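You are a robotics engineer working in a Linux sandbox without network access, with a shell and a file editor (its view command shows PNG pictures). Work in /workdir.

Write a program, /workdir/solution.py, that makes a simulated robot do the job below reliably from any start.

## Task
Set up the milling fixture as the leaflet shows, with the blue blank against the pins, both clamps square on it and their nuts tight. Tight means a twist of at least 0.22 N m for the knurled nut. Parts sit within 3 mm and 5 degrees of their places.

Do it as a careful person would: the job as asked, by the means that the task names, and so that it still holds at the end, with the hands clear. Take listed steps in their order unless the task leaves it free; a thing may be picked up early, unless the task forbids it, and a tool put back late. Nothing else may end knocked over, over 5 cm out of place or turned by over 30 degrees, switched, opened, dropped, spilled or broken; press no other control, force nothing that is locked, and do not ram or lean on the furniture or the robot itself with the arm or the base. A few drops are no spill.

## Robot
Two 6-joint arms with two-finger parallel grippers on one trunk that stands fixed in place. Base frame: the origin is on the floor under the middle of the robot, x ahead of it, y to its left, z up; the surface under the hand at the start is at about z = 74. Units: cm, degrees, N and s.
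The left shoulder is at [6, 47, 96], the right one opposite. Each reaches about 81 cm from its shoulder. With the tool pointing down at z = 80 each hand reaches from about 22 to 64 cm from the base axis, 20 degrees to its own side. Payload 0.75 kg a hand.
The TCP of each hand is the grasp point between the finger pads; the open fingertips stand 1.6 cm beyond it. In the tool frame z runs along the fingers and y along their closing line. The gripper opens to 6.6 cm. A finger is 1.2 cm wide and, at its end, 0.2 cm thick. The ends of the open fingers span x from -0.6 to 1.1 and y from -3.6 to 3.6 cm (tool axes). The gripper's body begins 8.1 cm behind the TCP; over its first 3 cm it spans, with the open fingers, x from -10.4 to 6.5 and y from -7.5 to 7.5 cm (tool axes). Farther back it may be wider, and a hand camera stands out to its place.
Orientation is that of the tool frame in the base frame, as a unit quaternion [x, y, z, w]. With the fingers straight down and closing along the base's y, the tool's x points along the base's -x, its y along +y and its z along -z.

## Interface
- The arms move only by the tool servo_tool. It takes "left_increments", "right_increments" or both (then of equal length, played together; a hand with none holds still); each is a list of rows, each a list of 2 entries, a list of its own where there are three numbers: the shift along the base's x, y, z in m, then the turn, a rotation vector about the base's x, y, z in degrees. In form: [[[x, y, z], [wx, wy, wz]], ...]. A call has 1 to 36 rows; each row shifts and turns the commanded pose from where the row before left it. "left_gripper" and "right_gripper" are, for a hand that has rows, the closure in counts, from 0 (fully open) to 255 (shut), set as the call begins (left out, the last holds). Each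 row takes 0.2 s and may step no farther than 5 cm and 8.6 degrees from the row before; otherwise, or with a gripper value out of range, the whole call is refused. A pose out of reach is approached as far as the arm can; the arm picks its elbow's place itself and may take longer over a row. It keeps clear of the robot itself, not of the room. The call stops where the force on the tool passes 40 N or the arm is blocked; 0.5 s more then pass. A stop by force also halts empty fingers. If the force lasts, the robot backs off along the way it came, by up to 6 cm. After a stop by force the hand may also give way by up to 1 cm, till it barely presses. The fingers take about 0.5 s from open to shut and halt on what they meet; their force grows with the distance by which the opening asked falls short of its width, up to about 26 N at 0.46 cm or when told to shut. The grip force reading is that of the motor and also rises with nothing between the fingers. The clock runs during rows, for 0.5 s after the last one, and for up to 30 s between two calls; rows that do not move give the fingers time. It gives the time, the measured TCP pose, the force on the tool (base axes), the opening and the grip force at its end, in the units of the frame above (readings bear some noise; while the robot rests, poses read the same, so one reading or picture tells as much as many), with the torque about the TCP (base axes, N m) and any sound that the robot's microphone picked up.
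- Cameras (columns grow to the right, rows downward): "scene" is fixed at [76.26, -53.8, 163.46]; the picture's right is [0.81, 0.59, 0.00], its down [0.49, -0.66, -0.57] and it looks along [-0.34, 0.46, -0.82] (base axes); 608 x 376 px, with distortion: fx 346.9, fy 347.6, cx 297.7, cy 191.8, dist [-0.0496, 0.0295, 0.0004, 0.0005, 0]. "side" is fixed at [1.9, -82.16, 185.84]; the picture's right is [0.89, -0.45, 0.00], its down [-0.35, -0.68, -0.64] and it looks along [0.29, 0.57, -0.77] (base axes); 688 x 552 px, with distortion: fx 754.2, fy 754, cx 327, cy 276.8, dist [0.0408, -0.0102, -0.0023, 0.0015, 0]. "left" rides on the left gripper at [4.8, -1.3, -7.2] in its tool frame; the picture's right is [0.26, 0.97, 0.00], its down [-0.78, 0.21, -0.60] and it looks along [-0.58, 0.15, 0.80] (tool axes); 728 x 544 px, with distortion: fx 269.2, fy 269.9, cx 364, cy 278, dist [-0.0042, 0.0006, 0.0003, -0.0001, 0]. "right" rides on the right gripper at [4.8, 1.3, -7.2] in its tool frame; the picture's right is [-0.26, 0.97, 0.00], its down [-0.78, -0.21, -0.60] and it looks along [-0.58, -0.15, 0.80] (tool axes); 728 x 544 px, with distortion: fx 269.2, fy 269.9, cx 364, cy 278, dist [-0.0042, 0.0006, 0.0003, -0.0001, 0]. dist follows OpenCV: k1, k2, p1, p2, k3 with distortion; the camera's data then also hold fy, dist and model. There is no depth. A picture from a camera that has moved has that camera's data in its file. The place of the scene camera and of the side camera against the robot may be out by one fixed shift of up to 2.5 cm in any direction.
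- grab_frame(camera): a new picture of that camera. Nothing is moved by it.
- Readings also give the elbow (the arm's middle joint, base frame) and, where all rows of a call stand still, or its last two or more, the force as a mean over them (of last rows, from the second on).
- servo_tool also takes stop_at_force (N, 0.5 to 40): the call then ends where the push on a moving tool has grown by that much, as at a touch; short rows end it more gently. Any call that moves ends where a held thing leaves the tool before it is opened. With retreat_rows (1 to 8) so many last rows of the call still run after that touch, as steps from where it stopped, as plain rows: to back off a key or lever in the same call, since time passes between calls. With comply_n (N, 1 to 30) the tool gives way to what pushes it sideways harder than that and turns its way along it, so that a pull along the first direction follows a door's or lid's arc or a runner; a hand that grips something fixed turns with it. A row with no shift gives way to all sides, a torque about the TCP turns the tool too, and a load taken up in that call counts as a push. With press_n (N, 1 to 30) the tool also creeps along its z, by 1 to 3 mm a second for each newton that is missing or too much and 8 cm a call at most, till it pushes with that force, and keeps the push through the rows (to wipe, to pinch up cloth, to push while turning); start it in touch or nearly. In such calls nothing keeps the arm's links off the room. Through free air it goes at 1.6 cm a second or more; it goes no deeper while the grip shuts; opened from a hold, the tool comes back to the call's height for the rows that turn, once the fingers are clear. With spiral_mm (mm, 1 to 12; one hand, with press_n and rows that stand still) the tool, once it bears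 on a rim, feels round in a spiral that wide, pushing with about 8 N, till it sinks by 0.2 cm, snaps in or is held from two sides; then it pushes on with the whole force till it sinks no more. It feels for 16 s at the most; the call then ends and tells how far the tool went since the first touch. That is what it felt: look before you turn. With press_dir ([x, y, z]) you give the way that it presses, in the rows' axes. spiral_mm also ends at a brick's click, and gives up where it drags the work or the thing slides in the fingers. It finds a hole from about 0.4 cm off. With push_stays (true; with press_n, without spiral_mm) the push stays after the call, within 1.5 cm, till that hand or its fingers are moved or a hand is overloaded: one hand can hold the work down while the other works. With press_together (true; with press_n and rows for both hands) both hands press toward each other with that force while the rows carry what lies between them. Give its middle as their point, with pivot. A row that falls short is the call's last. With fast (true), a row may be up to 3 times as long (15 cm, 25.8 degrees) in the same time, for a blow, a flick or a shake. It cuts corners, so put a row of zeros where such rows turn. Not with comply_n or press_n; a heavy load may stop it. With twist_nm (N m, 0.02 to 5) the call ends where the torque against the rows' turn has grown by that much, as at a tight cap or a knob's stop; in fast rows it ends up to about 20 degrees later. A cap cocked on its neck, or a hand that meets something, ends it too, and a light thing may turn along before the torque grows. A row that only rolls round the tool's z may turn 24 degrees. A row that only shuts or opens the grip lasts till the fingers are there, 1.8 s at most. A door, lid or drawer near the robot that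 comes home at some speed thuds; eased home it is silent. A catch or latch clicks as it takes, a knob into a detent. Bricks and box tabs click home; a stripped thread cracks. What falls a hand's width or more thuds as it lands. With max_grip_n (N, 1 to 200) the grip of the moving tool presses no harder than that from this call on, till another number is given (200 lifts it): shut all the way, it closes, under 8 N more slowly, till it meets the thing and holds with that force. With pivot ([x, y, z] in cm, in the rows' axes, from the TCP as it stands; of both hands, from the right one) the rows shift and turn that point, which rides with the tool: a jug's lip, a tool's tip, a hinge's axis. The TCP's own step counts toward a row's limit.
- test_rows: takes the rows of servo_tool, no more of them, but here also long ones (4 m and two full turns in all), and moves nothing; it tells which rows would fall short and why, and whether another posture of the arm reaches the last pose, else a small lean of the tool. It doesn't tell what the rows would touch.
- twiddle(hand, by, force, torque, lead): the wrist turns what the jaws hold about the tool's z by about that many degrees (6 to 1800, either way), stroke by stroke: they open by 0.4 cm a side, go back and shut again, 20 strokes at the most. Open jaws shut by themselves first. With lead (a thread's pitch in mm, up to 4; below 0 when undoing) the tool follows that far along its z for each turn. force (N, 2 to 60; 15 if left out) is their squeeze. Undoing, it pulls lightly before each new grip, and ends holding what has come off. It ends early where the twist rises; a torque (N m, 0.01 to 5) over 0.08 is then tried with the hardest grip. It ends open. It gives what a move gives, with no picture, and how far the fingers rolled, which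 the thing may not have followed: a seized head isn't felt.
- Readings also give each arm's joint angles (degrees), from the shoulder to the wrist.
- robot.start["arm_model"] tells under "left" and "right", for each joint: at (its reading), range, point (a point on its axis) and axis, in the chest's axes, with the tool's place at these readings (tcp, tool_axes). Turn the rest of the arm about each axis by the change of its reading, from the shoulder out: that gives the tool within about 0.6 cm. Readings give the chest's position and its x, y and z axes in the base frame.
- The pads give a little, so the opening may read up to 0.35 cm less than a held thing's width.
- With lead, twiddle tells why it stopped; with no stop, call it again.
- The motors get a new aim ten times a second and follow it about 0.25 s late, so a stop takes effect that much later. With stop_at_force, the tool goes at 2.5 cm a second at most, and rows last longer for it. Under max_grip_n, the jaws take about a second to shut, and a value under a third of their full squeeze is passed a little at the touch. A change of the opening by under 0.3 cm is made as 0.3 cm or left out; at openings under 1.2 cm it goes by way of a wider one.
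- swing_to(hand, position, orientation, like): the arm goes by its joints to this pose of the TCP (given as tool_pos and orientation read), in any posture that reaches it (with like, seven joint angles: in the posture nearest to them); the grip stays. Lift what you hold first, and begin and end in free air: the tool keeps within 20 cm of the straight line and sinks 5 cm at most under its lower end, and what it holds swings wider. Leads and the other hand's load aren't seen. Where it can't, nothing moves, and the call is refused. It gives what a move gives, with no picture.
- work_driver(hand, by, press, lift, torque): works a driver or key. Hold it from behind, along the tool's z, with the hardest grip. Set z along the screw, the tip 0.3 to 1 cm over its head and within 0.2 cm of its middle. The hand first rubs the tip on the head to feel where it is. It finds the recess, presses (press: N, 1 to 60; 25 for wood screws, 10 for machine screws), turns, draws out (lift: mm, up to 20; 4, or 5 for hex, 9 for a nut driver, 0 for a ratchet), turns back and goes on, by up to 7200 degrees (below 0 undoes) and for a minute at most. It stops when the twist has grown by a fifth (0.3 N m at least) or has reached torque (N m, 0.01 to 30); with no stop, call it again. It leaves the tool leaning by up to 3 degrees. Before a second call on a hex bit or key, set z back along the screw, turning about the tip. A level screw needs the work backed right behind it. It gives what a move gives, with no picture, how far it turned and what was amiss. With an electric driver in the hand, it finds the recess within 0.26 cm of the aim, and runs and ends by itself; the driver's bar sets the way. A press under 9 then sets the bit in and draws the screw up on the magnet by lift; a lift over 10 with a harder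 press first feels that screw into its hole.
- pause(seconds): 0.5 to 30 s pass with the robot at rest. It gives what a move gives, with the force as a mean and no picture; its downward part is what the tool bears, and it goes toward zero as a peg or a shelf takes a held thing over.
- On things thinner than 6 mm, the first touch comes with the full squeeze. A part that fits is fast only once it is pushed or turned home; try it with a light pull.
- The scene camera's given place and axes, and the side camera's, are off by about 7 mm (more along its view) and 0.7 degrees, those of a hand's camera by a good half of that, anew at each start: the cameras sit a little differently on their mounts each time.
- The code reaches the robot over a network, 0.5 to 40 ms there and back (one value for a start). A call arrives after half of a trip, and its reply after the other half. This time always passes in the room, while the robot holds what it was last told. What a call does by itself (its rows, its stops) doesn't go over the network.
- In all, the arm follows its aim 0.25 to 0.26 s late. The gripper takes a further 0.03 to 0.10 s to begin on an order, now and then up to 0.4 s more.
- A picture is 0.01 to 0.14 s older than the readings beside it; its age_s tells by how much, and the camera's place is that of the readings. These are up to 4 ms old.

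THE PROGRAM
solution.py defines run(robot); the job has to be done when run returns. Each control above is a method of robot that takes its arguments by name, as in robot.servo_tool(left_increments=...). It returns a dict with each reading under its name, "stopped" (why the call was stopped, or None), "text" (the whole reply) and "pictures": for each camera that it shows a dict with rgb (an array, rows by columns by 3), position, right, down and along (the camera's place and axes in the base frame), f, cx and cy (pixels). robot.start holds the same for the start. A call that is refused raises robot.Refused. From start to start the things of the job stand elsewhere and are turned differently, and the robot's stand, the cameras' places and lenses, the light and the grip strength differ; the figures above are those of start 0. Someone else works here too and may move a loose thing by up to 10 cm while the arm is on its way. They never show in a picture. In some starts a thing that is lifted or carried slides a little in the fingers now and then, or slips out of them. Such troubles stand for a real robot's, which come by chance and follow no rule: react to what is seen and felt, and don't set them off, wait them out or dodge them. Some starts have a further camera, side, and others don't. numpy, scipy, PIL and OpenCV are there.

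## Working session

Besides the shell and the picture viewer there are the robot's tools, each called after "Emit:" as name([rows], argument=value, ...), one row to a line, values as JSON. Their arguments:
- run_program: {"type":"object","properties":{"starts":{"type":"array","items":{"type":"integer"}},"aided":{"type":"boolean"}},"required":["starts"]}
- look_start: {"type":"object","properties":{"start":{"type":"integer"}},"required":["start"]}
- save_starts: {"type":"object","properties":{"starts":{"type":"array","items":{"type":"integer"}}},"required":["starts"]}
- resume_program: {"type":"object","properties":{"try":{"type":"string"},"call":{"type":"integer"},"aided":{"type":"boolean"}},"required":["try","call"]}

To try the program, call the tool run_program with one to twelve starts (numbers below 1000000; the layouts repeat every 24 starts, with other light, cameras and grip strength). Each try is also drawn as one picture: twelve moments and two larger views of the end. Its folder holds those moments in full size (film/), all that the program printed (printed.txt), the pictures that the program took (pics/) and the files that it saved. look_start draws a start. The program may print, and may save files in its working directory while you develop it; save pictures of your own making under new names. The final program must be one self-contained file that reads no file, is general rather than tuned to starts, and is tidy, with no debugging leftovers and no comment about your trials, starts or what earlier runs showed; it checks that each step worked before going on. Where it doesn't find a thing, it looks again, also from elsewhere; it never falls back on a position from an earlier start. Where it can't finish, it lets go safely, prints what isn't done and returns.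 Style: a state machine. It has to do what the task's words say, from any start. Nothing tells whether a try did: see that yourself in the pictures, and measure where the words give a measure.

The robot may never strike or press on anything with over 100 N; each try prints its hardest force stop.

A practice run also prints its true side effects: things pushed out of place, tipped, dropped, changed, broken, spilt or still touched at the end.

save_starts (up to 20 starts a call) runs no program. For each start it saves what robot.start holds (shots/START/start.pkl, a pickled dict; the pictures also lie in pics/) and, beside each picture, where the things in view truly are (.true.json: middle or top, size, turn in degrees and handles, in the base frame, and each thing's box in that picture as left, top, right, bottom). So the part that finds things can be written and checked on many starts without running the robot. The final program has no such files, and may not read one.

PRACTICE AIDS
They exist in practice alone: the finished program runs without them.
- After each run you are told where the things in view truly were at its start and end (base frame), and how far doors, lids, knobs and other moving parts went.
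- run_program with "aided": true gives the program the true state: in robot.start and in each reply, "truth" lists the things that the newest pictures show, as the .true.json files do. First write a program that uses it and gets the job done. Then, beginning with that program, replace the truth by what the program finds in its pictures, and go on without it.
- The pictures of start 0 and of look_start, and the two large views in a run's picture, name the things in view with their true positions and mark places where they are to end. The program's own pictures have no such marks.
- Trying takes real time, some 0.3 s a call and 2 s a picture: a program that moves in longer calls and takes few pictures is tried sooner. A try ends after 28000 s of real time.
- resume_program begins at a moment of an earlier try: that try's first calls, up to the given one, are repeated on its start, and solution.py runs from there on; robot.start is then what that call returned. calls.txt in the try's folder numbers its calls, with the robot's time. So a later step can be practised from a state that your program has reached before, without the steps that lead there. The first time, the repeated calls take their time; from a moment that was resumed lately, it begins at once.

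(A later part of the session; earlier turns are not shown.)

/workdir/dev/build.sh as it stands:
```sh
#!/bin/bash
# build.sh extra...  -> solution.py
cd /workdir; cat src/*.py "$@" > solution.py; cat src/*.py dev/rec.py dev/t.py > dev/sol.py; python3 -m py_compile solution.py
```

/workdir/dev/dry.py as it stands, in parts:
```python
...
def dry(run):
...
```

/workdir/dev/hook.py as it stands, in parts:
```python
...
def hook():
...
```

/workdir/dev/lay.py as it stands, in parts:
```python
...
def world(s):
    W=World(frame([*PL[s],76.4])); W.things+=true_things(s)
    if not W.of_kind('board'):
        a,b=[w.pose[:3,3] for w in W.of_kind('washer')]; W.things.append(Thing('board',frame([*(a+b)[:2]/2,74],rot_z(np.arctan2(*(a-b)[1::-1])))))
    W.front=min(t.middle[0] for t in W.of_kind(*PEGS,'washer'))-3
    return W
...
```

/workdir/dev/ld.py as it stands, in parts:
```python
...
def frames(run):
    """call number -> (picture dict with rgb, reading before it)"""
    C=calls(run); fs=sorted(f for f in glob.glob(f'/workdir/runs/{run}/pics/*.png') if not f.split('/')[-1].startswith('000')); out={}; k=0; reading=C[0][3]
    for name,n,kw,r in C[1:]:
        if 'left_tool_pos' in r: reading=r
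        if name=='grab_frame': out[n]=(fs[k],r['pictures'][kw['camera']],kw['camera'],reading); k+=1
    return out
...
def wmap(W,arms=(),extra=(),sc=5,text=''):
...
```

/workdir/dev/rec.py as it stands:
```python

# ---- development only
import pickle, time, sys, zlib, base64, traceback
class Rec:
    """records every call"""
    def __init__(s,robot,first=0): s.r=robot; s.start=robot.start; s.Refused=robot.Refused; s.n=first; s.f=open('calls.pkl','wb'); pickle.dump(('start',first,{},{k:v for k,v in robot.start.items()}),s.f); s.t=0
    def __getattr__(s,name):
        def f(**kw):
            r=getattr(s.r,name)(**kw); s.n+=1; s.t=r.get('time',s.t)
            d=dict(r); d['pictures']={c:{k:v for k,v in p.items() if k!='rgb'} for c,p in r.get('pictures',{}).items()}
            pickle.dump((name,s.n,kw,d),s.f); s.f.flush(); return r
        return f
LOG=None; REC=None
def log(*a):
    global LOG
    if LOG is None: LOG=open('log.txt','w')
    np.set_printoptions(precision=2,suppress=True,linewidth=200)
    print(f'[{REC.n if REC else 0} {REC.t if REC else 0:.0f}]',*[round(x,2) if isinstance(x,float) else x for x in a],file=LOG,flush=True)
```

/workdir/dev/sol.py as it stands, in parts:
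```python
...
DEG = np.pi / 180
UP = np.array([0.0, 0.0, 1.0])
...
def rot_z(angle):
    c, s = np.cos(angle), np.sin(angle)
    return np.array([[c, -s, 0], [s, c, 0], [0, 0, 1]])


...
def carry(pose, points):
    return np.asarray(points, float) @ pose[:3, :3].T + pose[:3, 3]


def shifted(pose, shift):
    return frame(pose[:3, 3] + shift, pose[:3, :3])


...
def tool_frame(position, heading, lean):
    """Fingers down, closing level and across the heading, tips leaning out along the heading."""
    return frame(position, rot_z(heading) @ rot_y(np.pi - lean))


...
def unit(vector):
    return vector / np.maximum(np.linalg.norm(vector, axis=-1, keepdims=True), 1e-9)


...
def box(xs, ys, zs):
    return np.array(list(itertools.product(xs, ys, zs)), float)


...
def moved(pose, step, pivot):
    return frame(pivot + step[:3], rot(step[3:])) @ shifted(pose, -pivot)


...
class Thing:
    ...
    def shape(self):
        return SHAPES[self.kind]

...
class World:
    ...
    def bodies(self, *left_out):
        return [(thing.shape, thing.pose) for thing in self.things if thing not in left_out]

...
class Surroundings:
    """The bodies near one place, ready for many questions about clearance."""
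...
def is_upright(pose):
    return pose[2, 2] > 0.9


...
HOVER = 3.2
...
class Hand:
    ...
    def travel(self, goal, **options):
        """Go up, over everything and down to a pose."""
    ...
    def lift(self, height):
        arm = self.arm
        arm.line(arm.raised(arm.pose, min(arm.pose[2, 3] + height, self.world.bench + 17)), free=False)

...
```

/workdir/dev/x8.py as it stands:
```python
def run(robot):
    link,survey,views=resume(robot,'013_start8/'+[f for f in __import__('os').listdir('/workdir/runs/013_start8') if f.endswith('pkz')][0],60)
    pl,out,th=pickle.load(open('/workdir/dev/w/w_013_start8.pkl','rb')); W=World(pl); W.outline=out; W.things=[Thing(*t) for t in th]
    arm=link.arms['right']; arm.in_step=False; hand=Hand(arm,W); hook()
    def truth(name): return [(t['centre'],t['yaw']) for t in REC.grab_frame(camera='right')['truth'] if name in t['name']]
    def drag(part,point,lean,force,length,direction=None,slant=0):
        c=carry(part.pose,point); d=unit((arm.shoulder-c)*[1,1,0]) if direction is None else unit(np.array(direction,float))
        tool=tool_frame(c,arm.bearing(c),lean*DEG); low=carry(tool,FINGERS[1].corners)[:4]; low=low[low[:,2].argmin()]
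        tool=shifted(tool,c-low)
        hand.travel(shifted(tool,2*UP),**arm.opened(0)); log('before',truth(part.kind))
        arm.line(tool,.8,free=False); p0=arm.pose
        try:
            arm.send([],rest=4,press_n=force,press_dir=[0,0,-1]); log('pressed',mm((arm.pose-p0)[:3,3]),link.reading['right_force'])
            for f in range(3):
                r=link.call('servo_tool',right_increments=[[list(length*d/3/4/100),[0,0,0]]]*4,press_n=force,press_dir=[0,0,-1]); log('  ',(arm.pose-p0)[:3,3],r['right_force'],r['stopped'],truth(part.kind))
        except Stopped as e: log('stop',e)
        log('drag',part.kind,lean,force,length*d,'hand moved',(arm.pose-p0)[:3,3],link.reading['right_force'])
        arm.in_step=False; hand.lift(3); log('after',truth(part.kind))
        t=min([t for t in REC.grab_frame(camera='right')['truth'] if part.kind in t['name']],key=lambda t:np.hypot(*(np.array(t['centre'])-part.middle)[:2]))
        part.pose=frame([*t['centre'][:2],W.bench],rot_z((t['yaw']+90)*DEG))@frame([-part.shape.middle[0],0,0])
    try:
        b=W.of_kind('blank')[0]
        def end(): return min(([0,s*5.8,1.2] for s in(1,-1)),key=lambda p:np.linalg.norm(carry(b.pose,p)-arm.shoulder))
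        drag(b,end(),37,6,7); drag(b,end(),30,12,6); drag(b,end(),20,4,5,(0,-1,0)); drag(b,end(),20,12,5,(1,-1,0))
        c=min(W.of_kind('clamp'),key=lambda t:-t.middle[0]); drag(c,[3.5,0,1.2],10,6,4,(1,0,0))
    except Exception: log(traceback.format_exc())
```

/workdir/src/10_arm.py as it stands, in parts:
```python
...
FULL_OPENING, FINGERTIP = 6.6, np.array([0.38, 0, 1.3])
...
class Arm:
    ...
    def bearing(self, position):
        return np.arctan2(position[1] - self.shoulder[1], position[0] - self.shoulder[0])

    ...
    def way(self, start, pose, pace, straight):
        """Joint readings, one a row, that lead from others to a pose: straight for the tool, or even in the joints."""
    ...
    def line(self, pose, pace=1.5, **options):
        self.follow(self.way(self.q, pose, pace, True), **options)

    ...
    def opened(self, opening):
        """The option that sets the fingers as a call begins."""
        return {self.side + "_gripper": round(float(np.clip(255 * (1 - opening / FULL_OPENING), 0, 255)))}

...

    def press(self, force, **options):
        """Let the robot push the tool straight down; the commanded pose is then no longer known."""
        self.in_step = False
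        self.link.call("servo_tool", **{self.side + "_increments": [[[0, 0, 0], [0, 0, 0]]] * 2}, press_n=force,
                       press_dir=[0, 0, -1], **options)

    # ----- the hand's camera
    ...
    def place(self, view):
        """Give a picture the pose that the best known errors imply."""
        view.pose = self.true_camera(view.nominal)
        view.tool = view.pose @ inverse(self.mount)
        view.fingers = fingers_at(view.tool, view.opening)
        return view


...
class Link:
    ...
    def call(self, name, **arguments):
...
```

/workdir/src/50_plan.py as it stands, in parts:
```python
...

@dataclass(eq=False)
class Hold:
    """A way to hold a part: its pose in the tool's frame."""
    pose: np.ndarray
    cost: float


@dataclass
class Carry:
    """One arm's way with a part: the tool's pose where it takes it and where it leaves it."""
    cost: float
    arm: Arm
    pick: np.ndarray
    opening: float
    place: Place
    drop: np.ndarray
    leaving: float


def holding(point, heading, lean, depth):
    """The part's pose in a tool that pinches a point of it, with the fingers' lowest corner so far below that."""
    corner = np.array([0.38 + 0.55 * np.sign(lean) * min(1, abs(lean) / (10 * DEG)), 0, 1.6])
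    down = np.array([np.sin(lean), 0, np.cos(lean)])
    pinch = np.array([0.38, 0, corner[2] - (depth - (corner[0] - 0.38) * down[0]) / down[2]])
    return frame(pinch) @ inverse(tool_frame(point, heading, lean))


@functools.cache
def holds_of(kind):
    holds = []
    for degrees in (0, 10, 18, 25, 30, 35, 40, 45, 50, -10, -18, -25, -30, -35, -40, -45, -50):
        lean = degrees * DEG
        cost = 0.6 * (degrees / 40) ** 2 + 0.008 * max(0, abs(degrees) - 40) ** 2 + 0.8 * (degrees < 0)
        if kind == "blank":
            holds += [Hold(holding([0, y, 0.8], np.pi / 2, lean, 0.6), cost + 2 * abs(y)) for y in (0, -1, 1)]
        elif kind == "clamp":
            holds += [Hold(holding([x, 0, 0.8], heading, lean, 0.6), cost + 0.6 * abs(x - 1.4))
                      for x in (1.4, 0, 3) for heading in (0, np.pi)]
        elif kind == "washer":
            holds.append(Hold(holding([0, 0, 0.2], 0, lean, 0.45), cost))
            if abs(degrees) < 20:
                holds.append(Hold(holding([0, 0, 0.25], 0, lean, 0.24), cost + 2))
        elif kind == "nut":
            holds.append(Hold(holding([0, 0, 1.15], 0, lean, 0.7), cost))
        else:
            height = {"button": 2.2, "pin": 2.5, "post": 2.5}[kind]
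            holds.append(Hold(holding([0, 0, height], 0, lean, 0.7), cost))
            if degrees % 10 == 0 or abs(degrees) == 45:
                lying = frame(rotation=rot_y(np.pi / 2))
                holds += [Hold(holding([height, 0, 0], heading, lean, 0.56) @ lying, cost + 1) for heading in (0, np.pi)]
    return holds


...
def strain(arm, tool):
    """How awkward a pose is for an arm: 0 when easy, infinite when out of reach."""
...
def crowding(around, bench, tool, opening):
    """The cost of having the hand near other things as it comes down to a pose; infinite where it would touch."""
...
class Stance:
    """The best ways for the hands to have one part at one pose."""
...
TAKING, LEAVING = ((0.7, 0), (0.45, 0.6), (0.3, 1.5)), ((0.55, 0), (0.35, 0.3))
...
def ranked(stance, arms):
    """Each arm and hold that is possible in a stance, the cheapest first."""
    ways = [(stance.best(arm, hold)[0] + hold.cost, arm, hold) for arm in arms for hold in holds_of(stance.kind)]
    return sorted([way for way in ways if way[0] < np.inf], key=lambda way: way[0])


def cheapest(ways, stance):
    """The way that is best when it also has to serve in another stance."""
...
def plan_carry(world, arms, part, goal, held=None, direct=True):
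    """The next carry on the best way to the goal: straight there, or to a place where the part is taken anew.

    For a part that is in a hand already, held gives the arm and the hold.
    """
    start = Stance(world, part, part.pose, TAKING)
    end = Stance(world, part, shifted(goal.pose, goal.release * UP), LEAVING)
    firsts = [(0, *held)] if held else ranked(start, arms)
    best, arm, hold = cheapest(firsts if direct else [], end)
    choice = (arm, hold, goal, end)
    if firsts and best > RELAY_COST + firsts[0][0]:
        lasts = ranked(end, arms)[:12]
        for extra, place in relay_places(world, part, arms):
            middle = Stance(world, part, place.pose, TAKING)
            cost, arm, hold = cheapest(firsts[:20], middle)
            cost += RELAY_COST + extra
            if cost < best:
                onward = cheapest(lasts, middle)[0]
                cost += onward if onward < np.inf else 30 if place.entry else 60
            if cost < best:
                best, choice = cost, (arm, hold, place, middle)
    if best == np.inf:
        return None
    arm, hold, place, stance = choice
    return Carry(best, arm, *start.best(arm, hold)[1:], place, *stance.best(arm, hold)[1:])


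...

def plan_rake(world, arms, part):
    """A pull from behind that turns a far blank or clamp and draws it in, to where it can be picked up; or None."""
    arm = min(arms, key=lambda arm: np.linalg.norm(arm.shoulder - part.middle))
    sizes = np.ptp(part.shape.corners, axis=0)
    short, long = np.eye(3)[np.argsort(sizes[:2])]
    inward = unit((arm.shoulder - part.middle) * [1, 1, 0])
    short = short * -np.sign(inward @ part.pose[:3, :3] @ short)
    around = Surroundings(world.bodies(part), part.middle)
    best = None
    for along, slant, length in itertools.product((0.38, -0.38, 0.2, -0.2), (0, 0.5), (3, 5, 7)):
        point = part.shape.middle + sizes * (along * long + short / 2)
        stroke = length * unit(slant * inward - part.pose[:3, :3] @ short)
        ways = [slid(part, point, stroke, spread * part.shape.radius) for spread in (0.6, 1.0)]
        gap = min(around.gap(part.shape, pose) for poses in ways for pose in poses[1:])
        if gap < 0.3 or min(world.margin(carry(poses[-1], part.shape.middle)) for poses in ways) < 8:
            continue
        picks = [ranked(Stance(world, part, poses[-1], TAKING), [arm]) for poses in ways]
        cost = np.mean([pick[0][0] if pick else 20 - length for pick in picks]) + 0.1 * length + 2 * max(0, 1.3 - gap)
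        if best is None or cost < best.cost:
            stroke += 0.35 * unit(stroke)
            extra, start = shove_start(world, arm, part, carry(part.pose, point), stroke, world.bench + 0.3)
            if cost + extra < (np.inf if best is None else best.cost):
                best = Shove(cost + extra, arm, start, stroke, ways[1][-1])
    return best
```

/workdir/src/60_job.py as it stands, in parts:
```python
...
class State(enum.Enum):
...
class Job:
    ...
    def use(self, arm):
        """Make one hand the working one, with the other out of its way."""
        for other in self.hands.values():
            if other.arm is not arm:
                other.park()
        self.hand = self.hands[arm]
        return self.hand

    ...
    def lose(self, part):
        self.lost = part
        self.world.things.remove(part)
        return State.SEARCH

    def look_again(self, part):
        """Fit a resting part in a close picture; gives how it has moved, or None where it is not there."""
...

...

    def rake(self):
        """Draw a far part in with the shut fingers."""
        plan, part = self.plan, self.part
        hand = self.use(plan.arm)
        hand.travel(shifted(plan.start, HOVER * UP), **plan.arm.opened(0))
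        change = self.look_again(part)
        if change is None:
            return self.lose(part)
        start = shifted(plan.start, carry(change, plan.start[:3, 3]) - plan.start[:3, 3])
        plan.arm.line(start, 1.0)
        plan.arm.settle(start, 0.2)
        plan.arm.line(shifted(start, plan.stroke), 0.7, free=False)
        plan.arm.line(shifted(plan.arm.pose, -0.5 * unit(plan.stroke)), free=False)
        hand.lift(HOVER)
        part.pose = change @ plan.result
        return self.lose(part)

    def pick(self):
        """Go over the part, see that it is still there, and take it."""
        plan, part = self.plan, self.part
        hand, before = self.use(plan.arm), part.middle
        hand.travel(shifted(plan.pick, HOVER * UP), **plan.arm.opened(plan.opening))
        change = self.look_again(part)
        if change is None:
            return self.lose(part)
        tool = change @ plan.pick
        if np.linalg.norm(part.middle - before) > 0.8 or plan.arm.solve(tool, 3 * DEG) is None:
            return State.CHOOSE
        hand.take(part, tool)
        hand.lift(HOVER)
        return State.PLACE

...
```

```bash
cd /workdir && python3 - <<'E'
def sub(path,old,new):
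    s=open(path).read(); assert s.count(old)==1,(path,old,s.count(old)); open(path,'w').write(s.replace(old,new))
P='src/50_plan.py'
s=open(P).read()
a=s.index('@dataclass\nclass Shove')
s=s[:a]+'''@dataclass
class Drag:
    """A level stroke with the shut fingertips pressed on a part, and where it should leave the part."""
    cost: float
    arm: Arm
    start: np.ndarray
    stroke: np.ndarray
    result: np.ndarray


def slid(part, point, stroke):
    """The poses through which a flat part trails when a point of it is moved."""
    poses, count = [part.pose], int(np.linalg.norm(stroke) / 0.7) + 1
    for _ in range(count):
        middle = carry(poses[-1], part.shape.middle)
        across = np.cross(UP, carry(poses[-1], point) - middle)
        turn = across @ stroke / count / (part.shape.radius ** 2 + across @ across)
        poses.append(moved(poses[-1], np.r_[stroke / count - turn * across, turn * UP], middle))
    return poses


def drag_start(world, arm, around, contact, stroke):
    """The cost and the tool's pose for shut fingertips on a point, clear for a stroke."""
    best = (np.inf, None)
    for lean in (0, 15, 25, 32, 37, 42):
        tool = tool_frame(contact, arm.bearing(contact), lean * DEG)
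        tool = shifted(tool, contact - carry(tool, FINGERTIP + [0.5 if lean else 0, 0, 0.3]))
        poses = [shifted(tool, share * stroke) for share in (-0.05, 0.5, 1)]
        cost = np.mean([strain(arm, pose) for pose in poses])
        if cost < best[0]:
            cost += np.mean([crowding(around, world.bench, pose, 0) for pose in poses])
            best = min(best, (cost, tool), key=lambda way: way[0])
    return best


def plan_drag(world, arms, part):
    """A drag that brings a far or hemmed-in blank or clamp to where it can be picked up; or None."""
    arm = min(arms, key=lambda arm: np.linalg.norm(arm.shoulder - part.middle))
    inward = unit((arm.shoulder - part.middle) * [1, 1, 0])
    around = Surroundings(world.bodies(part), part.middle)
    points = box([0], (-6.2, 0, 6.2), [1.2]) if part.kind == "blank" else box((1.4, 4.3), [0], [1.2])
    least, best = min(0.5, around.gap(part.shape, shifted(part.pose, 0.1 * UP))), None
    for point, swerve, length in itertools.product(points, (0, 35, -35, 70, -70), (3, 6, 9)):
        stroke = rot_z(swerve * DEG) @ inward * length
        cost, start = drag_start(world, arm, around, carry(part.pose, point), stroke)
        if cost + 0.15 * length >= (best.cost if best else np.inf):
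            continue
        poses = slid(part, point, stroke)
        gap = min(around.gap(part.shape, shifted(pose, 0.1 * UP)) for pose in poses[1:])
        if gap >= least and min(map(world.margin, carry(poses[-1], part.shape.corners))) > 3:
            picks = ranked(Stance(world, part, poses[-1], TAKING), [arm])
            cost += (picks[0][0] if picks else 20 - length * np.cos(swerve * DEG)) + 0.15 * length + 2 * max(0, 1.5 - gap)
            if best is None or cost < best.cost:
                best = Drag(cost, arm, start, stroke, poses[-1])
    return best
'''
open(P,'w').write(s)
sub(P,'''    pose: np.ndarray
    cost: float


@dataclass
class Carry''','''    pose: np.ndarray
    cost: float
    lying: bool = False


@dataclass
class Carry''')
sub(P,'''                holds += [Hold(holding([height, 0, 0], heading, lean, 0.56) @ lying, cost + 1) for heading in (0, np.pi)]
''','''                holds += [Hold(holding([height, 0, 0], heading, lean, 0.56) @ lying, cost + 1, True)
                          for heading in (0, np.pi)]
''')
sub(P,'''        lasts = ranked(end, arms)[:12]
''','''        lasts = ranked(end, arms)
''')
sub(P,'''                onward = cheapest(lasts, middle)[0]
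''','''                onward = cheapest([way for way in lasts if way[2].lying != is_upright(place.pose)][:12], middle)[0]
''')
J='src/60_job.py'
s=open(J).read()
a=s.index('    def rake(self)'); b=s.index('    def pick(self)')
s=s[:a]+'''    def drag(self):
        """Draw a part in with the shut fingertips on its top."""
        plan, part = self.plan, self.part
        hand, before = self.use(plan.arm), part.middle
        hand.travel(shifted(plan.start, HOVER * UP), **plan.arm.opened(0))
        change = self.look_again(part)
        if change is None:
            return self.lose(part)
        if np.linalg.norm(part.middle - before) > 0.8:
            return State.CHOOSE
        plan.arm.line(shifted(plan.start, carry(change, plan.start[:3, 3]) - plan.start[:3, 3]), 1.0, free=False)
        plan.arm.press(6, 1.2 * plan.stroke)
        hand.lift(HOVER)
        part.pose = change @ plan.result
        return self.lose(part)

'''+s[b:]
s=s.replace('RAKE','DRAG').replace('plan_rake','plan_drag')
open(J,'w').write(s)
sub('src/10_arm.py','''    def press(self, force, **options):
        """Let the robot push the tool straight down; the commanded pose is then no longer known."""
        self.in_step = False
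        self.link.call("servo_tool", **{self.side + "_increments": [[[0, 0, 0], [0, 0, 0]]] * 2}, press_n=force,
                       press_dir=[0, 0, -1], **options)
''','''    def press(self, force, stroke=None, **options):
        """Let the robot push the tool down, then on along a stroke; the commanded pose is then no longer known."""
        rows = [[[0, 0, 0], [0, 0, 0]]] * 2
        if stroke is not None:
            count = int(np.linalg.norm(stroke) / 0.6) + 1
            rows = rows * 3 + [[list(stroke / count / 100), [0, 0, 0]]] * count
        self.in_step = False
        self.link.call("servo_tool", **{self.side + "_increments": rows}, press_n=force, press_dir=[0, 0, -1], **options)
''')
for f in ('dev/hook.py','dev/dry.py','dev/an.py'):
    s=open(f).read().replace('RAKE','DRAG').replace("'rake'","'drag'"); open(f,'w').write(s)
s=open('dev/dry.py').read().replace("out.append('drag')","out.append(f'drag{np.linalg.norm(j.plan.stroke):.0f}({j.plan.cost:.0f})')").replace("/tmp/w_","/workdir/dev/w/w_"); open('dev/dry.py','w').write(s)
s=open('dev/lay2.py').read().replace("/tmp/w_","/workdir/dev/w/w_"); open('dev/lay2.py','w').write(s)
E
bash dev/build.sh dev/rec.py dev/t.py; cd dev; (python3 dry.py 013_start{0,1,2,3,4,5} & python3 dry.py 013_start{6,7,8,9,10,11}; wait) 2>&1 | cut -c1-230
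```

```text
013_start0 9s sim 564 buR25 buR0 buL45(5) piR18 piR35 piL45 poR18 poR0 blR25 clR10 clR0 waR0 waR0 nuR0 [r308] nuR0 [r308]
013_start6 10s sim 611 buR10(5) buL30 buR10(10)>f buR40 piL10 piL18 piL40 poR35 poR45(5) blR25(4) clR10 clR0 waR0 waR0 nuR0 [r308] nuR10 [r308]
013_start1 9s sim 690 buL25 buL30 buL45 piL18 piL25 piL40 poL40(6) poL30(10)>h poR-50 drag6(1) blR35(6) clR10(6)>f clL45 clR40 waR40 waR35 nuR40 [l98] nuR25 [r112]
013_start7 11s sim 647 buL18 buL18 buL35 piL0 piL0 piL30 poL35 poL-50(7) blR40(6)>f blL25 clL45 drag3(1) clR25 waR40 waR25 nuR35 [l142] nuR18 [r142]
013_start2 8s sim 643 buL0 buL0 buL0 piL0 piL0 piL0 poL10 poL10 drag6(3) blR40(6)>f blL18 clR0(4)>f clL0 clR10(4)>f clL10 waL35 waR40 nuR45 [l308] nuR30 [l308]
013_start8 8s sim 616 buL18 buL0 buL0 piL0 piL0 piL0 poL0 poL10 drag9(3) blR35(5)>f blL0 clL40 clR0(4)>f clL10 waL40 waR40 nuR45 [l308] nuR30 [l308]
013_start3 9s sim 654 buL0 buL0 buL0 piL0 piL0 piL0(9)>f piL50 poL10 poL10 blR10(4)>f blL0 clR18(4)>f clL0 clR0(4)>f clL10 waL40(4) waR35 nuR45 [l308] nuR30 [l308]
013_start9 9s sim 570 buR18 buL35 buL45(5) piR10 piL25 piL45 poR10 poR18 blR0 clR0 clR0 waR0 waR0 nuR10 [r308] nuR0 [r308]
013_start4 11s sim 693 buL18 buL18 buL30 piL0 piL10 piL0(9)>f piR50 poL35 poL-40(6) blR40(7)>f blL25 clR0(4)>f clL25 clR25 waR35 waR25 nuR35 [l142] nuR18 [r128]
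013_start10 10s sim 677 buL25 buL35 buL40 piL10 piL18 piL35 poL45(5) poL25(10)>h poR-50(4) drag6(2) blR35(7) clR0(9)>f clL40 clR40 waR40 waR35 nuR45 [l112] nuR30 [r112]
013_start5 7s sim 641 buL18 buL25 buL0 piL0 piL0 piL0 poL0 poL10 drag9(2) blR18(4)>f blL0 clR0(4)>f clL0 clR0(4)>f clL10 waL35 waR40 nuR45 [l308] nuR30 [l308]
013_start11 8s sim 644 buL18 buL18 buL35 piL0 piL25 piL40 poL35 poL-50(7) blR25 clR25(5)>f clL25 clR25 waR40 waR25 nuR35 [l142] nuR18 [r142]
```

```bash
cd /workdir && bash dev/build.sh dev/rec.py dev/t.py dev/hook.py
```

```text
(no output)
```

Emit:
run_program(starts=[12,13,14,15,16,17,18,19,20,21,22,23])

```text
start 12: the program crashed; ended at 79 s after 58 calls; force stops 0; side effects: none; picture: runs/021_start12/film.png
truly, at the start (base frame, cm): rest button middle [65.2, 24.8, 75.3], turned 128.0 degrees; rest button middle [64.7, 28.6, 75.3], turned -72.0 degrees; rest button middle [33.1, 49.7, 75.3], turned 117.0 degrees; locating pin middle [44.9, 46.1, 75.8], turned 52.0 degrees; locating pin middle [57.1, 39.2, 75.8], turned 141.0 degrees; locating pin middle [43.9, 31.2, 76.6], turned -92.0 degrees; heel post middle [62.3, 5.4, 75.9], turned 120.0 degrees; heel post middle [30.4, 23.7, 75.9], turned -152.0 degrees; blued blank middle [62.3, -18.5, 74.6], turned -71.0 degrees; strap clamp middle [43.6, -6.4, 74.6], turned 75.0 degrees; thick washer middle [35.7, -16.5, 75.9], turned -92.0 degrees; strap clamp middle [50.4, -18.4, 74.6], turned -117.0 degrees; thick washer middle [35.5, -22.5, 75.9], turned -92.0 degrees; knurled nut middle [34.7, -29.5, 74.8], turned 158.0 degrees; knurled nut middle [41.2, -29.7, 74.8], turned -139.0 degrees; pin stand middle [44.1, 35.7, 75.1], turned -92.0 degrees
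truly, at the end (base frame, cm): rest button middle [65.2, 24.8, 75.3], turned 128.0 degrees; rest button middle [64.7, 28.6, 75.3], turned -72.0 degrees; rest button middle [33.1, 49.7, 75.3], turned 117.0 degrees; locating pin middle [44.9, 46.1, 75.8], turned 52.0 degrees; locating pin middle [57.1, 39.2, 75.8], turned 141.0 degrees; locating pin middle [43.9, 31.2, 76.6], turned -92.0 degrees; heel post middle [62.3, 5.4, 75.9], turned 120.0 degrees; heel post middle [30.4, 23.7, 75.9], turned -152.0 degrees; blued blank middle [62.3, -18.5, 74.6], turned -71.0 degrees; strap clamp middle [43.6, -6.4, 74.6], turned 75.0 degrees; thick washer middle [35.7, -16.5, 75.9], turned -92.0 degrees; strap clamp middle [50.4, -18.4, 74.6], turned -117.0 degrees; thick washer middle [35.5, -22.5, 75.9], turned -92.0 degrees; knurled nut middle [34.7, -29.5, 74.8], turned 158.0 degrees; knurled nut middle [41.2, -29.7, 74.8], turned -139.0 degrees; pin stand middle [44.1, 35.7, 75.1], turned -92.0 degrees
Traceback (most recent call last):
  File "solution.py", line 2208, in go
    try: job.run()
         ~~~~~~~^^
  File "solution.py", line 1776, in run
    self.state = getattr(self, self.state.name.lower())()
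                 ~~~~~~~~~~~~~~~~~~~~~~~~~~~~~~~~~~~~~~^^
  File "solution.py", line 2168, in g
    elif name in('survey','search'): log(name,'->',r.name,job.world.plate[:3,3],[(t.kind,*t.middle.round(1).tolist()) for t in job.world.things[3:] if t not in job.seated and (name=='survey' or t.kind==job.step[0])])
                                     ~~~^^^^^^^^^^^^^^^^^^^^^^^^^^^^^^^^^^^^^^^^^^^^^^^^^^^^^^^^^^^^^^^^^^^^^^^^^^^^^^^^^^^^^^^^^^^^^^^^^^^^^^^^^^^^^^^^^^^^^^^^^^^^^^^^^^^^^^^^^^^^^^^^^^^^^^^^^^^^^^^^^^^^^^^^^^^^^^^^
  File "solution.py", line 2097, in log
    print(f'[{REC.n if REC else 0} {REC.t if REC else 0:.0f}]',*[round(x,2) if isinstance(x,float) else x for x in a],file=LOG,flush=True)
    ~~~~~^^^^^^^^^^^^^^^^^^^^^^^^^^^^^^^^^^^^^^^^^^^^^^^^^^^^^^^^^^^^^^^^^^^^^^^^^^^^^^^^^^^^^^^^^^^^^^^^^^^^^^^^^^^^^^^^^^^^^^^^^^^^^^^^^
TypeError: go.<locals>.<lambda>() got an unexpected keyword argument 'file'

During handling of the above exception, another exception occurred:

Traceback (most recent call last):
  File "solution.py", line 2212, in run
    REC=Rec(robot); hook(); go(Job(REC))
                            ~~^^^^^^^^^^
  File "solution.py", line 2209, in go
    except Exception: log(traceback.format_exc()); print(traceback.format_exc())
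                      ~~~^^^^^^^^^^^^^^^^^^^^^^^^
  File "solution.py", line 2097, in log
    print(f'[{REC.n if REC else 0} {REC.t if REC else 0:.0f}]',*[round(x,2) if isinstance(x,float) else x for x in a],file=LOG,flush=True)
    ~~~~~^^^^^^^^^^^^^^^^^^^^^^^^^^^^^^^^^^^^^^^^^^^^^^^^^^^^^^^^^^^^^^^^^^^^^^^^^^^^^^^^^^^^^^^^^^^^^^^^^^^^^^^^^^^^^^^^^^^^^^^^^^^^^^^^^
TypeError: go.<locals>.<lambda>() got an unexpected keyword argument 'file'

start 13: the program crashed; ended at 79 s after 58 calls; force stops 0; side effects: none; picture: runs/021_start13/film.png
truly, at the start (base frame, cm): rest button middle [53.7, 24.4, 75.3], turned 143.0 degrees; rest button middle [54.4, 43.0, 75.3], turned 53.0 degrees; rest button middle [59.8, 36.5, 75.3], turned 162.0 degrees; locating pin middle [28.9, 43.0, 75.8], turned 142.0 degrees; locating pin middle [44.7, 27.5, 75.8], turned -120.0 degrees; locating pin middle [33.9, 24.3, 75.8], turned -54.0 degrees; heel post middle [30.7, 31.3, 75.9], turned 81.0 degrees; heel post middle [29.4, 20.9, 75.9], turned 118.0 degrees; blued blank middle [55.1, -22.0, 74.6], turned 168.0 degrees; strap clamp middle [42.8, -5.3, 74.6], turned -66.0 degrees; thick washer middle [31.4, -16.6, 75.9], turned -78.0 degrees; strap clamp middle [52.5, -14.3, 74.6], turned -112.0 degrees; thick washer middle [32.6, -22.5, 75.9], turned -78.0 degrees; knurled nut middle [48.1, -34.9, 74.8], turned 51.0 degrees; knurled nut middle [54.4, -33.1, 74.8], turned -51.0 degrees; washer board middle [32.0, -19.5, 75.0], turned -78.0 degrees
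truly, at the end (base frame, cm): rest button middle [53.7, 24.4, 75.3], turned 143.0 degrees; rest button middle [54.4, 43.0, 75.3], turned 53.0 degrees; rest button middle [59.8, 36.5, 75.3], turned 162.0 degrees; locating pin middle [28.9, 43.0, 75.8], turned 142.0 degrees; locating pin middle [44.7, 27.5, 75.8], turned -120.0 degrees; locating pin middle [33.9, 24.3, 75.8], turned -54.0 degrees; heel post middle [30.7, 31.3, 75.9], turned 81.0 degrees; heel post middle [29.4, 20.9, 75.9], turned 118.0 degrees; blued blank middle [55.1, -22.0, 74.6], turned 168.0 degrees; strap clamp middle [42.8, -5.3, 74.6], turned -66.0 degrees; thick washer middle [31.4, -16.6, 75.9], turned -78.0 degrees; strap clamp middle [52.5, -14.3, 74.6], turned -112.0 degrees; thick washer middle [32.6, -22.5, 75.9], turned -78.0 degrees; knurled nut middle [48.1, -34.9, 74.8], turned 51.0 degrees; knurled nut middle [54.4, -33.1, 74.8], turned -51.0 degrees; pin stand middle [44.0, 37.0, 75.1], turned -90.0 degrees
Traceback (most recent call last):
  File "solution.py", line 2208, in go
    try: job.run()
         ~~~~~~~^^
  File "solution.py", line 1776, in run
    self.state = getattr(self, self.state.name.lower())()
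                 ~~~~~~~~~~~~~~~~~~~~~~~~~~~~~~~~~~~~~~^^
  File "solution.py", line 2168, in g
    elif name in('survey','search'): log(name,'->',r.name,job.world.plate[:3,3],[(t.kind,*t.middle.round(1).tolist()) for t in job.world.things[3:] if t not in job.seated and (name=='survey' or t.kind==job.step[0])])
                                     ~~~^^^^^^^^^^^^^^^^^^^^^^^^^^^^^^^^^^^^^^^^^^^^^^^^^^^^^^^^^^^^^^^^^^^^^^^^^^^^^^^^^^^^^^^^^^^^^^^^^^^^^^^^^^^^^^^^^^^^^^^^^^^^^^^^^^^^^^^^^^^^^^^^^^^^^^^^^^^^^^^^^^^^^^^^^^^^^^^^
  File "solution.py", line 2097, in log
    print(f'[{REC.n if REC else 0} {REC.t if REC else 0:.0f}]',*[round(x,2) if isinstance(x,float) else x for x in a],file=LOG,flush=True)
    ~~~~~^^^^^^^^^^^^^^^^^^^^^^^^^^^^^^^^^^^^^^^^^^^^^^^^^^^^^^^^^^^^^^^^^^^^^^^^^^^^^^^^^^^^^^^^^^^^^^^^^^^^^^^^^^^^^^^^^^^^^^^^^^^^^^^^^
TypeError: go.<locals>.<lambda>() got an unexpected keyword argument 'file'

During handling of the above exception, another exception occurred:

Traceback (most recent call last):
  File "solution.py", line 2212, in run
    REC=Rec(robot); hook(); go(Job(REC))
                            ~~^^^^^^^^^^
  File "solution.py", line 2209, in go
    except Exception: log(traceback.format_exc()); print(traceback.format_exc())
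                      ~~~^^^^^^^^^^^^^^^^^^^^^^^^
  File "solution.py", line 2097, in log
    print(f'[{REC.n if REC else 0} {REC.t if REC else 0:.0f}]',*[round(x,2) if isinstance(x,float) else x for x in a],file=LOG,flush=True)
    ~~~~~^^^^^^^^^^^^^^^^^^^^^^^^^^^^^^^^^^^^^^^^^^^^^^^^^^^^^^^^^^^^^^^^^^^^^^^^^^^^^^^^^^^^^^^^^^^^^^^^^^^^^^^^^^^^^^^^^^^^^^^^^^^^^^^^^
TypeError: go.<locals>.<lambda>() got an unexpected keyword argument 'file'

start 14: the program crashed; ended at 77 s after 56 calls; force stops 0; side effects: none; picture: runs/021_start14/film.png
truly, at the start (base frame, cm): rest button middle [30.1, -6.4, 75.3], turned 98.0 degrees; rest button middle [35.1, 16.7, 75.3], turned -174.0 degrees; rest button middle [69.0, 26.3, 75.3], turned 180.0 degrees; locating pin middle [67.1, 12.4, 75.8], turned 57.0 degrees; locating pin middle [58.1, 10.2, 75.8], turned 37.0 degrees; locating pin middle [36.6, 8.3, 75.8], turned -13.0 degrees; heel post middle [47.5, 32.2, 75.9], turned -3.0 degrees; heel post middle [49.0, 10.2, 75.9], turned 7.0 degrees; blued blank middle [62.9, -28.8, 74.6], turned -48.0 degrees; strap clamp middle [35.7, -18.4, 74.6], turned 33.0 degrees; thick washer middle [47.8, -26.1, 75.9], turned -93.0 degrees; strap clamp middle [62.0, -15.6, 74.6], turned -6.0 degrees; thick washer middle [47.5, -32.1, 75.9], turned -93.0 degrees; knurled nut middle [47.7, -44.6, 74.8], turned -117.0 degrees; knurled nut middle [60.5, -44.5, 74.8], turned -174.0 degrees; washer board middle [47.6, -29.1, 75.0], turned -93.0 degrees
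truly, at the end (base frame, cm): rest button middle [30.1, -6.4, 75.3], turned 98.0 degrees; rest button middle [35.1, 16.7, 75.3], turned -174.0 degrees; rest button middle [69.0, 26.3, 75.3], turned 180.0 degrees; locating pin middle [67.1, 12.4, 75.8], turned 57.0 degrees; locating pin middle [58.1, 10.2, 75.8], turned 37.0 degrees; locating pin middle [36.6, 8.3, 75.8], turned -13.0 degrees; heel post middle [47.5, 32.2, 75.9], turned -3.0 degrees; heel post middle [49.0, 10.2, 75.9], turned 7.0 degrees; blued blank middle [62.9, -28.8, 74.6], turned -48.0 degrees; strap clamp middle [35.7, -18.4, 74.6], turned 33.0 degrees; thick washer middle [47.8, -26.1, 75.9], turned -93.0 degrees; strap clamp middle [62.0, -15.6, 74.6], turned -6.0 degrees; thick washer middle [47.5, -32.1, 75.9], turned -93.0 degrees; knurled nut middle [47.7, -44.6, 74.8], turned -117.0 degrees; knurled nut middle [60.5, -44.5, 74.8], turned -174.0 degrees; washer board middle [47.6, -29.1, 75.0], turned -93.0 degrees
Traceback (most recent call last):
  File "solution.py", line 2208, in go
    try: job.run()
         ~~~~~~~^^
  File "solution.py", line 1776, in run
    self.state = getattr(self, self.state.name.lower())()
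                 ~~~~~~~~~~~~~~~~~~~~~~~~~~~~~~~~~~~~~~^^
  File "solution.py", line 2168, in g
    elif name in('survey','search'): log(name,'->',r.name,job.world.plate[:3,3],[(t.kind,*t.middle.round(1).tolist()) for t in job.world.things[3:] if t not in job.seated and (name=='survey' or t.kind==job.step[0])])
                                     ~~~^^^^^^^^^^^^^^^^^^^^^^^^^^^^^^^^^^^^^^^^^^^^^^^^^^^^^^^^^^^^^^^^^^^^^^^^^^^^^^^^^^^^^^^^^^^^^^^^^^^^^^^^^^^^^^^^^^^^^^^^^^^^^^^^^^^^^^^^^^^^^^^^^^^^^^^^^^^^^^^^^^^^^^^^^^^^^^^^
  File "solution.py", line 2097, in log
    print(f'[{REC.n if REC else 0} {REC.t if REC else 0:.0f}]',*[round(x,2) if isinstance(x,float) else x for x in a],file=LOG,flush=True)
    ~~~~~^^^^^^^^^^^^^^^^^^^^^^^^^^^^^^^^^^^^^^^^^^^^^^^^^^^^^^^^^^^^^^^^^^^^^^^^^^^^^^^^^^^^^^^^^^^^^^^^^^^^^^^^^^^^^^^^^^^^^^^^^^^^^^^^^
TypeError: go.<locals>.<lambda>() got an unexpected keyword argument 'file'

During handling of the above exception, another exception occurred:

Traceback (most recent call last):
  File "solution.py", line 2212, in run
    REC=Rec(robot); hook(); go(Job(REC))
                            ~~^^^^^^^^^^
  File "solution.py", line 2209, in go
    except Exception: log(traceback.format_exc()); print(traceback.format_exc())
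                      ~~~^^^^^^^^^^^^^^^^^^^^^^^^
  File "solution.py", line 2097, in log
    print(f'[{REC.n if REC else 0} {REC.t if REC else 0:.0f}]',*[round(x,2) if isinstance(x,float) else x for x in a],file=LOG,flush=True)
    ~~~~~^^^^^^^^^^^^^^^^^^^^^^^^^^^^^^^^^^^^^^^^^^^^^^^^^^^^^^^^^^^^^^^^^^^^^^^^^^^^^^^^^^^^^^^^^^^^^^^^^^^^^^^^^^^^^^^^^^^^^^^^^^^^^^^^^
TypeError: go.<locals>.<lambda>() got an unexpected keyword argument 'file'

start 15: the program crashed; ended at 78 s after 56 calls; force stops 0; side effects: none; picture: runs/021_start15/film.png
truly, at the start (base frame, cm): rest button middle [31.7, 1.4, 75.3], turned -172.0 degrees; rest button middle [54.2, 2.8, 75.3], turned -40.0 degrees; rest button middle [44.1, 13.3, 75.3], turned 21.0 degrees; locating pin middle [55.2, 29.8, 75.8], turned -98.0 degrees; locating pin middle [55.4, 14.3, 75.8], turned 55.0 degrees; locating pin middle [34.9, 21.1, 76.6], turned -107.0 degrees; heel post middle [55.5, 9.9, 75.9], turned 33.0 degrees; heel post middle [38.1, 12.1, 75.9], turned -49.0 degrees; blued blank middle [68.8, -35.9, 74.6], turned 53.0 degrees; strap clamp middle [58.1, -12.0, 74.6], turned 0.0 degrees; thick washer middle [41.3, -22.0, 75.9], turned -93.0 degrees; strap clamp middle [53.6, -19.6, 74.6], turned -84.0 degrees; thick washer middle [41.0, -28.0, 75.9], turned -93.0 degrees; knurled nut middle [33.6, -32.3, 74.8], turned -118.0 degrees; knurled nut middle [53.9, -36.4, 74.8], turned -83.0 degrees; washer board middle [41.2, -25.0, 75.0], turned -93.0 degrees
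truly, at the end (base frame, cm): rest button middle [31.7, 1.4, 75.3], turned -172.0 degrees; rest button middle [54.2, 2.8, 75.3], turned -40.0 degrees; rest button middle [44.1, 13.3, 75.3], turned 21.0 degrees; locating pin middle [55.2, 29.8, 75.8], turned -98.0 degrees; locating pin middle [55.4, 14.3, 75.8], turned 55.0 degrees; locating pin middle [34.9, 21.1, 76.6], turned -107.0 degrees; heel post middle [55.5, 9.9, 75.9], turned 33.0 degrees; heel post middle [38.1, 12.1, 75.9], turned -49.0 degrees; blued blank middle [68.8, -35.9, 74.6], turned 53.0 degrees; strap clamp middle [58.1, -12.0, 74.6], turned 0.0 degrees; thick washer middle [41.3, -22.0, 75.9], turned -93.0 degrees; strap clamp middle [53.6, -19.6, 74.6], turned -84.0 degrees; thick washer middle [41.0, -28.0, 75.9], turned -93.0 degrees; knurled nut middle [33.6, -32.3, 74.8], turned -118.0 degrees; knurled nut middle [53.9, -36.4, 74.8], turned -83.0 degrees; pin stand middle [36.3, 25.4, 75.1], turned -107.0 degrees
Traceback (most recent call last):
  File "solution.py", line 2208, in go
    try: job.run()
         ~~~~~~~^^
  File "solution.py", line 1776, in run
    self.state = getattr(self, self.state.name.lower())()
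                 ~~~~~~~~~~~~~~~~~~~~~~~~~~~~~~~~~~~~~~^^
  File "solution.py", line 2168, in g
    elif name in('survey','search'): log(name,'->',r.name,job.world.plate[:3,3],[(t.kind,*t.middle.round(1).tolist()) for t in job.world.things[3:] if t not in job.seated and (name=='survey' or t.kind==job.step[0])])
                                     ~~~^^^^^^^^^^^^^^^^^^^^^^^^^^^^^^^^^^^^^^^^^^^^^^^^^^^^^^^^^^^^^^^^^^^^^^^^^^^^^^^^^^^^^^^^^^^^^^^^^^^^^^^^^^^^^^^^^^^^^^^^^^^^^^^^^^^^^^^^^^^^^^^^^^^^^^^^^^^^^^^^^^^^^^^^^^^^^^^^
  File "solution.py", line 2097, in log
    print(f'[{REC.n if REC else 0} {REC.t if REC else 0:.0f}]',*[round(x,2) if isinstance(x,float) else x for x in a],file=LOG,flush=True)
    ~~~~~^^^^^^^^^^^^^^^^^^^^^^^^^^^^^^^^^^^^^^^^^^^^^^^^^^^^^^^^^^^^^^^^^^^^^^^^^^^^^^^^^^^^^^^^^^^^^^^^^^^^^^^^^^^^^^^^^^^^^^^^^^^^^^^^^
TypeError: go.<locals>.<lambda>() got an unexpected keyword argument 'file'

During handling of the above exception, another exception occurred:

Traceback (most recent call last):
  File "solution.py", line 2212, in run
    REC=Rec(robot); hook(); go(Job(REC))
                            ~~^^^^^^^^^^
  File "solution.py", line 2209, in go
    except Exception: log(traceback.format_exc()); print(traceback.format_exc())
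                      ~~~^^^^^^^^^^^^^^^^^^^^^^^^
  File "solution.py", line 2097, in log
    print(f'[{REC.n if REC else 0} {REC.t if REC else 0:.0f}]',*[round(x,2) if isinstance(x,float) else x for x in a],file=LOG,flush=True)
    ~~~~~^^^^^^^^^^^^^^^^^^^^^^^^^^^^^^^^^^^^^^^^^^^^^^^^^^^^^^^^^^^^^^^^^^^^^^^^^^^^^^^^^^^^^^^^^^^^^^^^^^^^^^^^^^^^^^^^^^^^^^^^^^^^^^^^^
TypeError: go.<locals>.<lambda>() got an unexpected keyword argument 'file'

start 16: the program crashed; ended at 79 s after 58 calls; force stops 0; side effects: none; picture: runs/021_start16/film.png
truly, at the start (base frame, cm): rest button middle [62.8, 20.8, 75.3], turned -160.0 degrees; rest button middle [61.9, 8.2, 75.3], turned 47.0 degrees; rest button middle [33.3, 17.8, 75.3], turned -34.0 degrees; locating pin middle [37.9, 43.7, 76.6], turned -115.0 degrees; locating pin middle [26.7, 45.3, 74.7], turned -112.0 degrees; locating pin middle [38.3, 23.6, 75.8], turned 33.0 degrees; heel post middle [35.5, 27.3, 75.9], turned 41.0 degrees; heel post middle [28.3, 3.9, 75.9], turned 51.0 degrees; blued blank middle [60.0, -13.4, 74.6], turned 89.0 degrees; strap clamp middle [43.4, -9.0, 74.6], turned 66.0 degrees; thick washer middle [31.8, -9.8, 75.9], turned -96.0 degrees; strap clamp middle [45.8, -19.8, 74.6], turned -100.0 degrees; thick washer middle [31.2, -15.8, 75.9], turned -96.0 degrees; knurled nut middle [42.7, -28.5, 74.8], turned -56.0 degrees; knurled nut middle [52.3, -28.2, 74.8], turned -40.0 degrees; pin stand middle [36.1, 39.6, 75.1], turned -115.0 degrees
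truly, at the end (base frame, cm): rest button middle [62.8, 20.8, 75.3], turned -160.0 degrees; rest button middle [61.9, 8.2, 75.3], turned 47.0 degrees; rest button middle [33.3, 17.8, 75.3], turned -34.0 degrees; locating pin middle [37.9, 43.7, 76.6], turned -115.0 degrees; locating pin middle [26.7, 45.3, 74.7], turned -112.0 degrees; locating pin middle [38.3, 23.6, 75.8], turned 33.0 degrees; heel post middle [35.5, 27.3, 75.9], turned 41.0 degrees; heel post middle [28.3, 3.9, 75.9], turned 51.0 degrees; blued blank middle [60.0, -13.4, 74.6], turned 89.0 degrees; strap clamp middle [43.4, -9.0, 74.6], turned 66.0 degrees; thick washer middle [31.8, -9.8, 75.9], turned -96.0 degrees; strap clamp middle [45.8, -19.8, 74.6], turned -100.0 degrees; thick washer middle [31.2, -15.8, 75.9], turned -96.0 degrees; knurled nut middle [42.7, -28.5, 74.8], turned -56.0 degrees; knurled nut middle [52.3, -28.2, 74.8], turned -40.0 degrees; pin stand middle [36.1, 39.6, 75.1], turned -115.0 degrees
Traceback (most recent call last):
  File "solution.py", line 2208, in go
    try: job.run()
         ~~~~~~~^^
  File "solution.py", line 1776, in run
    self.state = getattr(self, self.state.name.lower())()
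                 ~~~~~~~~~~~~~~~~~~~~~~~~~~~~~~~~~~~~~~^^
  File "solution.py", line 2168, in g
    elif name in('survey','search'): log(name,'->',r.name,job.world.plate[:3,3],[(t.kind,*t.middle.round(1).tolist()) for t in job.world.things[3:] if t not in job.seated and (name=='survey' or t.kind==job.step[0])])
                                     ~~~^^^^^^^^^^^^^^^^^^^^^^^^^^^^^^^^^^^^^^^^^^^^^^^^^^^^^^^^^^^^^^^^^^^^^^^^^^^^^^^^^^^^^^^^^^^^^^^^^^^^^^^^^^^^^^^^^^^^^^^^^^^^^^^^^^^^^^^^^^^^^^^^^^^^^^^^^^^^^^^^^^^^^^^^^^^^^^^^
  File "solution.py", line 2097, in log
    print(f'[{REC.n if REC else 0} {REC.t if REC else 0:.0f}]',*[round(x,2) if isinstance(x,float) else x for x in a],file=LOG,flush=True)
    ~~~~~^^^^^^^^^^^^^^^^^^^^^^^^^^^^^^^^^^^^^^^^^^^^^^^^^^^^^^^^^^^^^^^^^^^^^^^^^^^^^^^^^^^^^^^^^^^^^^^^^^^^^^^^^^^^^^^^^^^^^^^^^^^^^^^^^
TypeError: go.<locals>.<lambda>() got an unexpected keyword argument 'file'

During handling of the above exception, another exception occurred:

Traceback (most recent call last):
  File "solution.py", line 2212, in run
    REC=Rec(robot); hook(); go(Job(REC))
                            ~~^^^^^^^^^^
  File "solution.py", line 2209, in go
    except Exception: log(traceback.format_exc()); print(traceback.format_exc())
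                      ~~~^^^^^^^^^^^^^^^^^^^^^^^^
  File "solution.py", line 2097, in log
    print(f'[{REC.n if REC else 0} {REC.t if REC else 0:.0f}]',*[round(x,2) if isinstance(x,float) else x for x in a],file=LOG,flush=True)
    ~~~~~^^^^^^^^^^^^^^^^^^^^^^^^^^^^^^^^^^^^^^^^^^^^^^^^^^^^^^^^^^^^^^^^^^^^^^^^^^^^^^^^^^^^^^^^^^^^^^^^^^^^^^^^^^^^^^^^^^^^^^^^^^^^^^^^^
TypeError: go.<locals>.<lambda>() got an unexpected keyword argument 'file'

start 17: the program crashed; ended at 78 s after 56 calls; force stops 0; side effects: none; picture: runs/021_start17/film.png
truly, at the start (base frame, cm): rest button middle [60.7, 11.8, 75.3], turned -177.0 degrees; rest button middle [60.5, 16.7, 75.3], turned -64.0 degrees; rest button middle [66.6, 18.3, 75.3], turned -3.0 degrees; locating pin middle [44.7, 44.4, 75.8], turned -172.0 degrees; locating pin middle [37.7, 35.9, 75.8], turned 124.0 degrees; locating pin middle [39.8, 21.9, 75.8], turned 63.0 degrees; heel post middle [32.7, 14.5, 75.9], turned -63.0 degrees; heel post middle [32.4, 11.0, 75.9], turned 126.0 degrees; blued blank middle [63.7, -22.8, 74.6], turned -103.0 degrees; strap clamp middle [61.7, -6.2, 74.6], turned 150.0 degrees; thick washer middle [36.3, -15.2, 75.9], turned -76.0 degrees; strap clamp middle [51.3, -18.0, 74.6], turned -92.0 degrees; thick washer middle [37.7, -21.0, 75.9], turned -76.0 degrees; knurled nut middle [38.5, -33.9, 74.8], turned 161.0 degrees; knurled nut middle [56.1, -38.4, 74.8], turned -8.0 degrees; washer board middle [37.0, -18.1, 75.0], turned -76.0 degrees
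truly, at the end (base frame, cm): rest button middle [60.7, 11.8, 75.3], turned -177.0 degrees; rest button middle [60.5, 16.7, 75.3], turned -64.0 degrees; rest button middle [66.6, 18.3, 75.3], turned -3.0 degrees; locating pin middle [44.7, 44.4, 75.8], turned -172.0 degrees; locating pin middle [37.7, 35.9, 75.8], turned 124.0 degrees; locating pin middle [39.8, 21.9, 75.8], turned 63.0 degrees; heel post middle [32.7, 14.5, 75.9], turned -63.0 degrees; heel post middle [32.4, 11.0, 75.9], turned 126.0 degrees; blued blank middle [63.7, -22.8, 74.6], turned -103.0 degrees; strap clamp middle [61.7, -6.2, 74.6], turned 150.0 degrees; thick washer middle [36.3, -15.2, 75.9], turned -76.0 degrees; strap clamp middle [51.3, -18.0, 74.6], turned -92.0 degrees; thick washer middle [37.7, -21.0, 75.9], turned -76.0 degrees; knurled nut middle [38.5, -33.9, 74.8], turned 161.0 degrees; knurled nut middle [56.1, -38.4, 74.8], turned -8.0 degrees; pin stand middle [49.0, 32.0, 75.1], turned -90.0 degrees
Traceback (most recent call last):
  File "solution.py", line 2208, in go
    try: job.run()
         ~~~~~~~^^
  File "solution.py", line 1776, in run
    self.state = getattr(self, self.state.name.lower())()
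                 ~~~~~~~~~~~~~~~~~~~~~~~~~~~~~~~~~~~~~~^^
  File "solution.py", line 2168, in g
    elif name in('survey','search'): log(name,'->',r.name,job.world.plate[:3,3],[(t.kind,*t.middle.round(1).tolist()) for t in job.world.things[3:] if t not in job.seated and (name=='survey' or t.kind==job.step[0])])
                                     ~~~^^^^^^^^^^^^^^^^^^^^^^^^^^^^^^^^^^^^^^^^^^^^^^^^^^^^^^^^^^^^^^^^^^^^^^^^^^^^^^^^^^^^^^^^^^^^^^^^^^^^^^^^^^^^^^^^^^^^^^^^^^^^^^^^^^^^^^^^^^^^^^^^^^^^^^^^^^^^^^^^^^^^^^^^^^^^^^^^
  File "solution.py", line 2097, in log
    print(f'[{REC.n if REC else 0} {REC.t if REC else 0:.0f}]',*[round(x,2) if isinstance(x,float) else x for x in a],file=LOG,flush=True)
    ~~~~~^^^^^^^^^^^^^^^^^^^^^^^^^^^^^^^^^^^^^^^^^^^^^^^^^^^^^^^^^^^^^^^^^^^^^^^^^^^^^^^^^^^^^^^^^^^^^^^^^^^^^^^^^^^^^^^^^^^^^^^^^^^^^^^^^
TypeError: go.<locals>.<lambda>() got an unexpected keyword argument 'file'

During handling of the above exception, another exception occurred:

Traceback (most recent call last):
  File "solution.py", line 2212, in run
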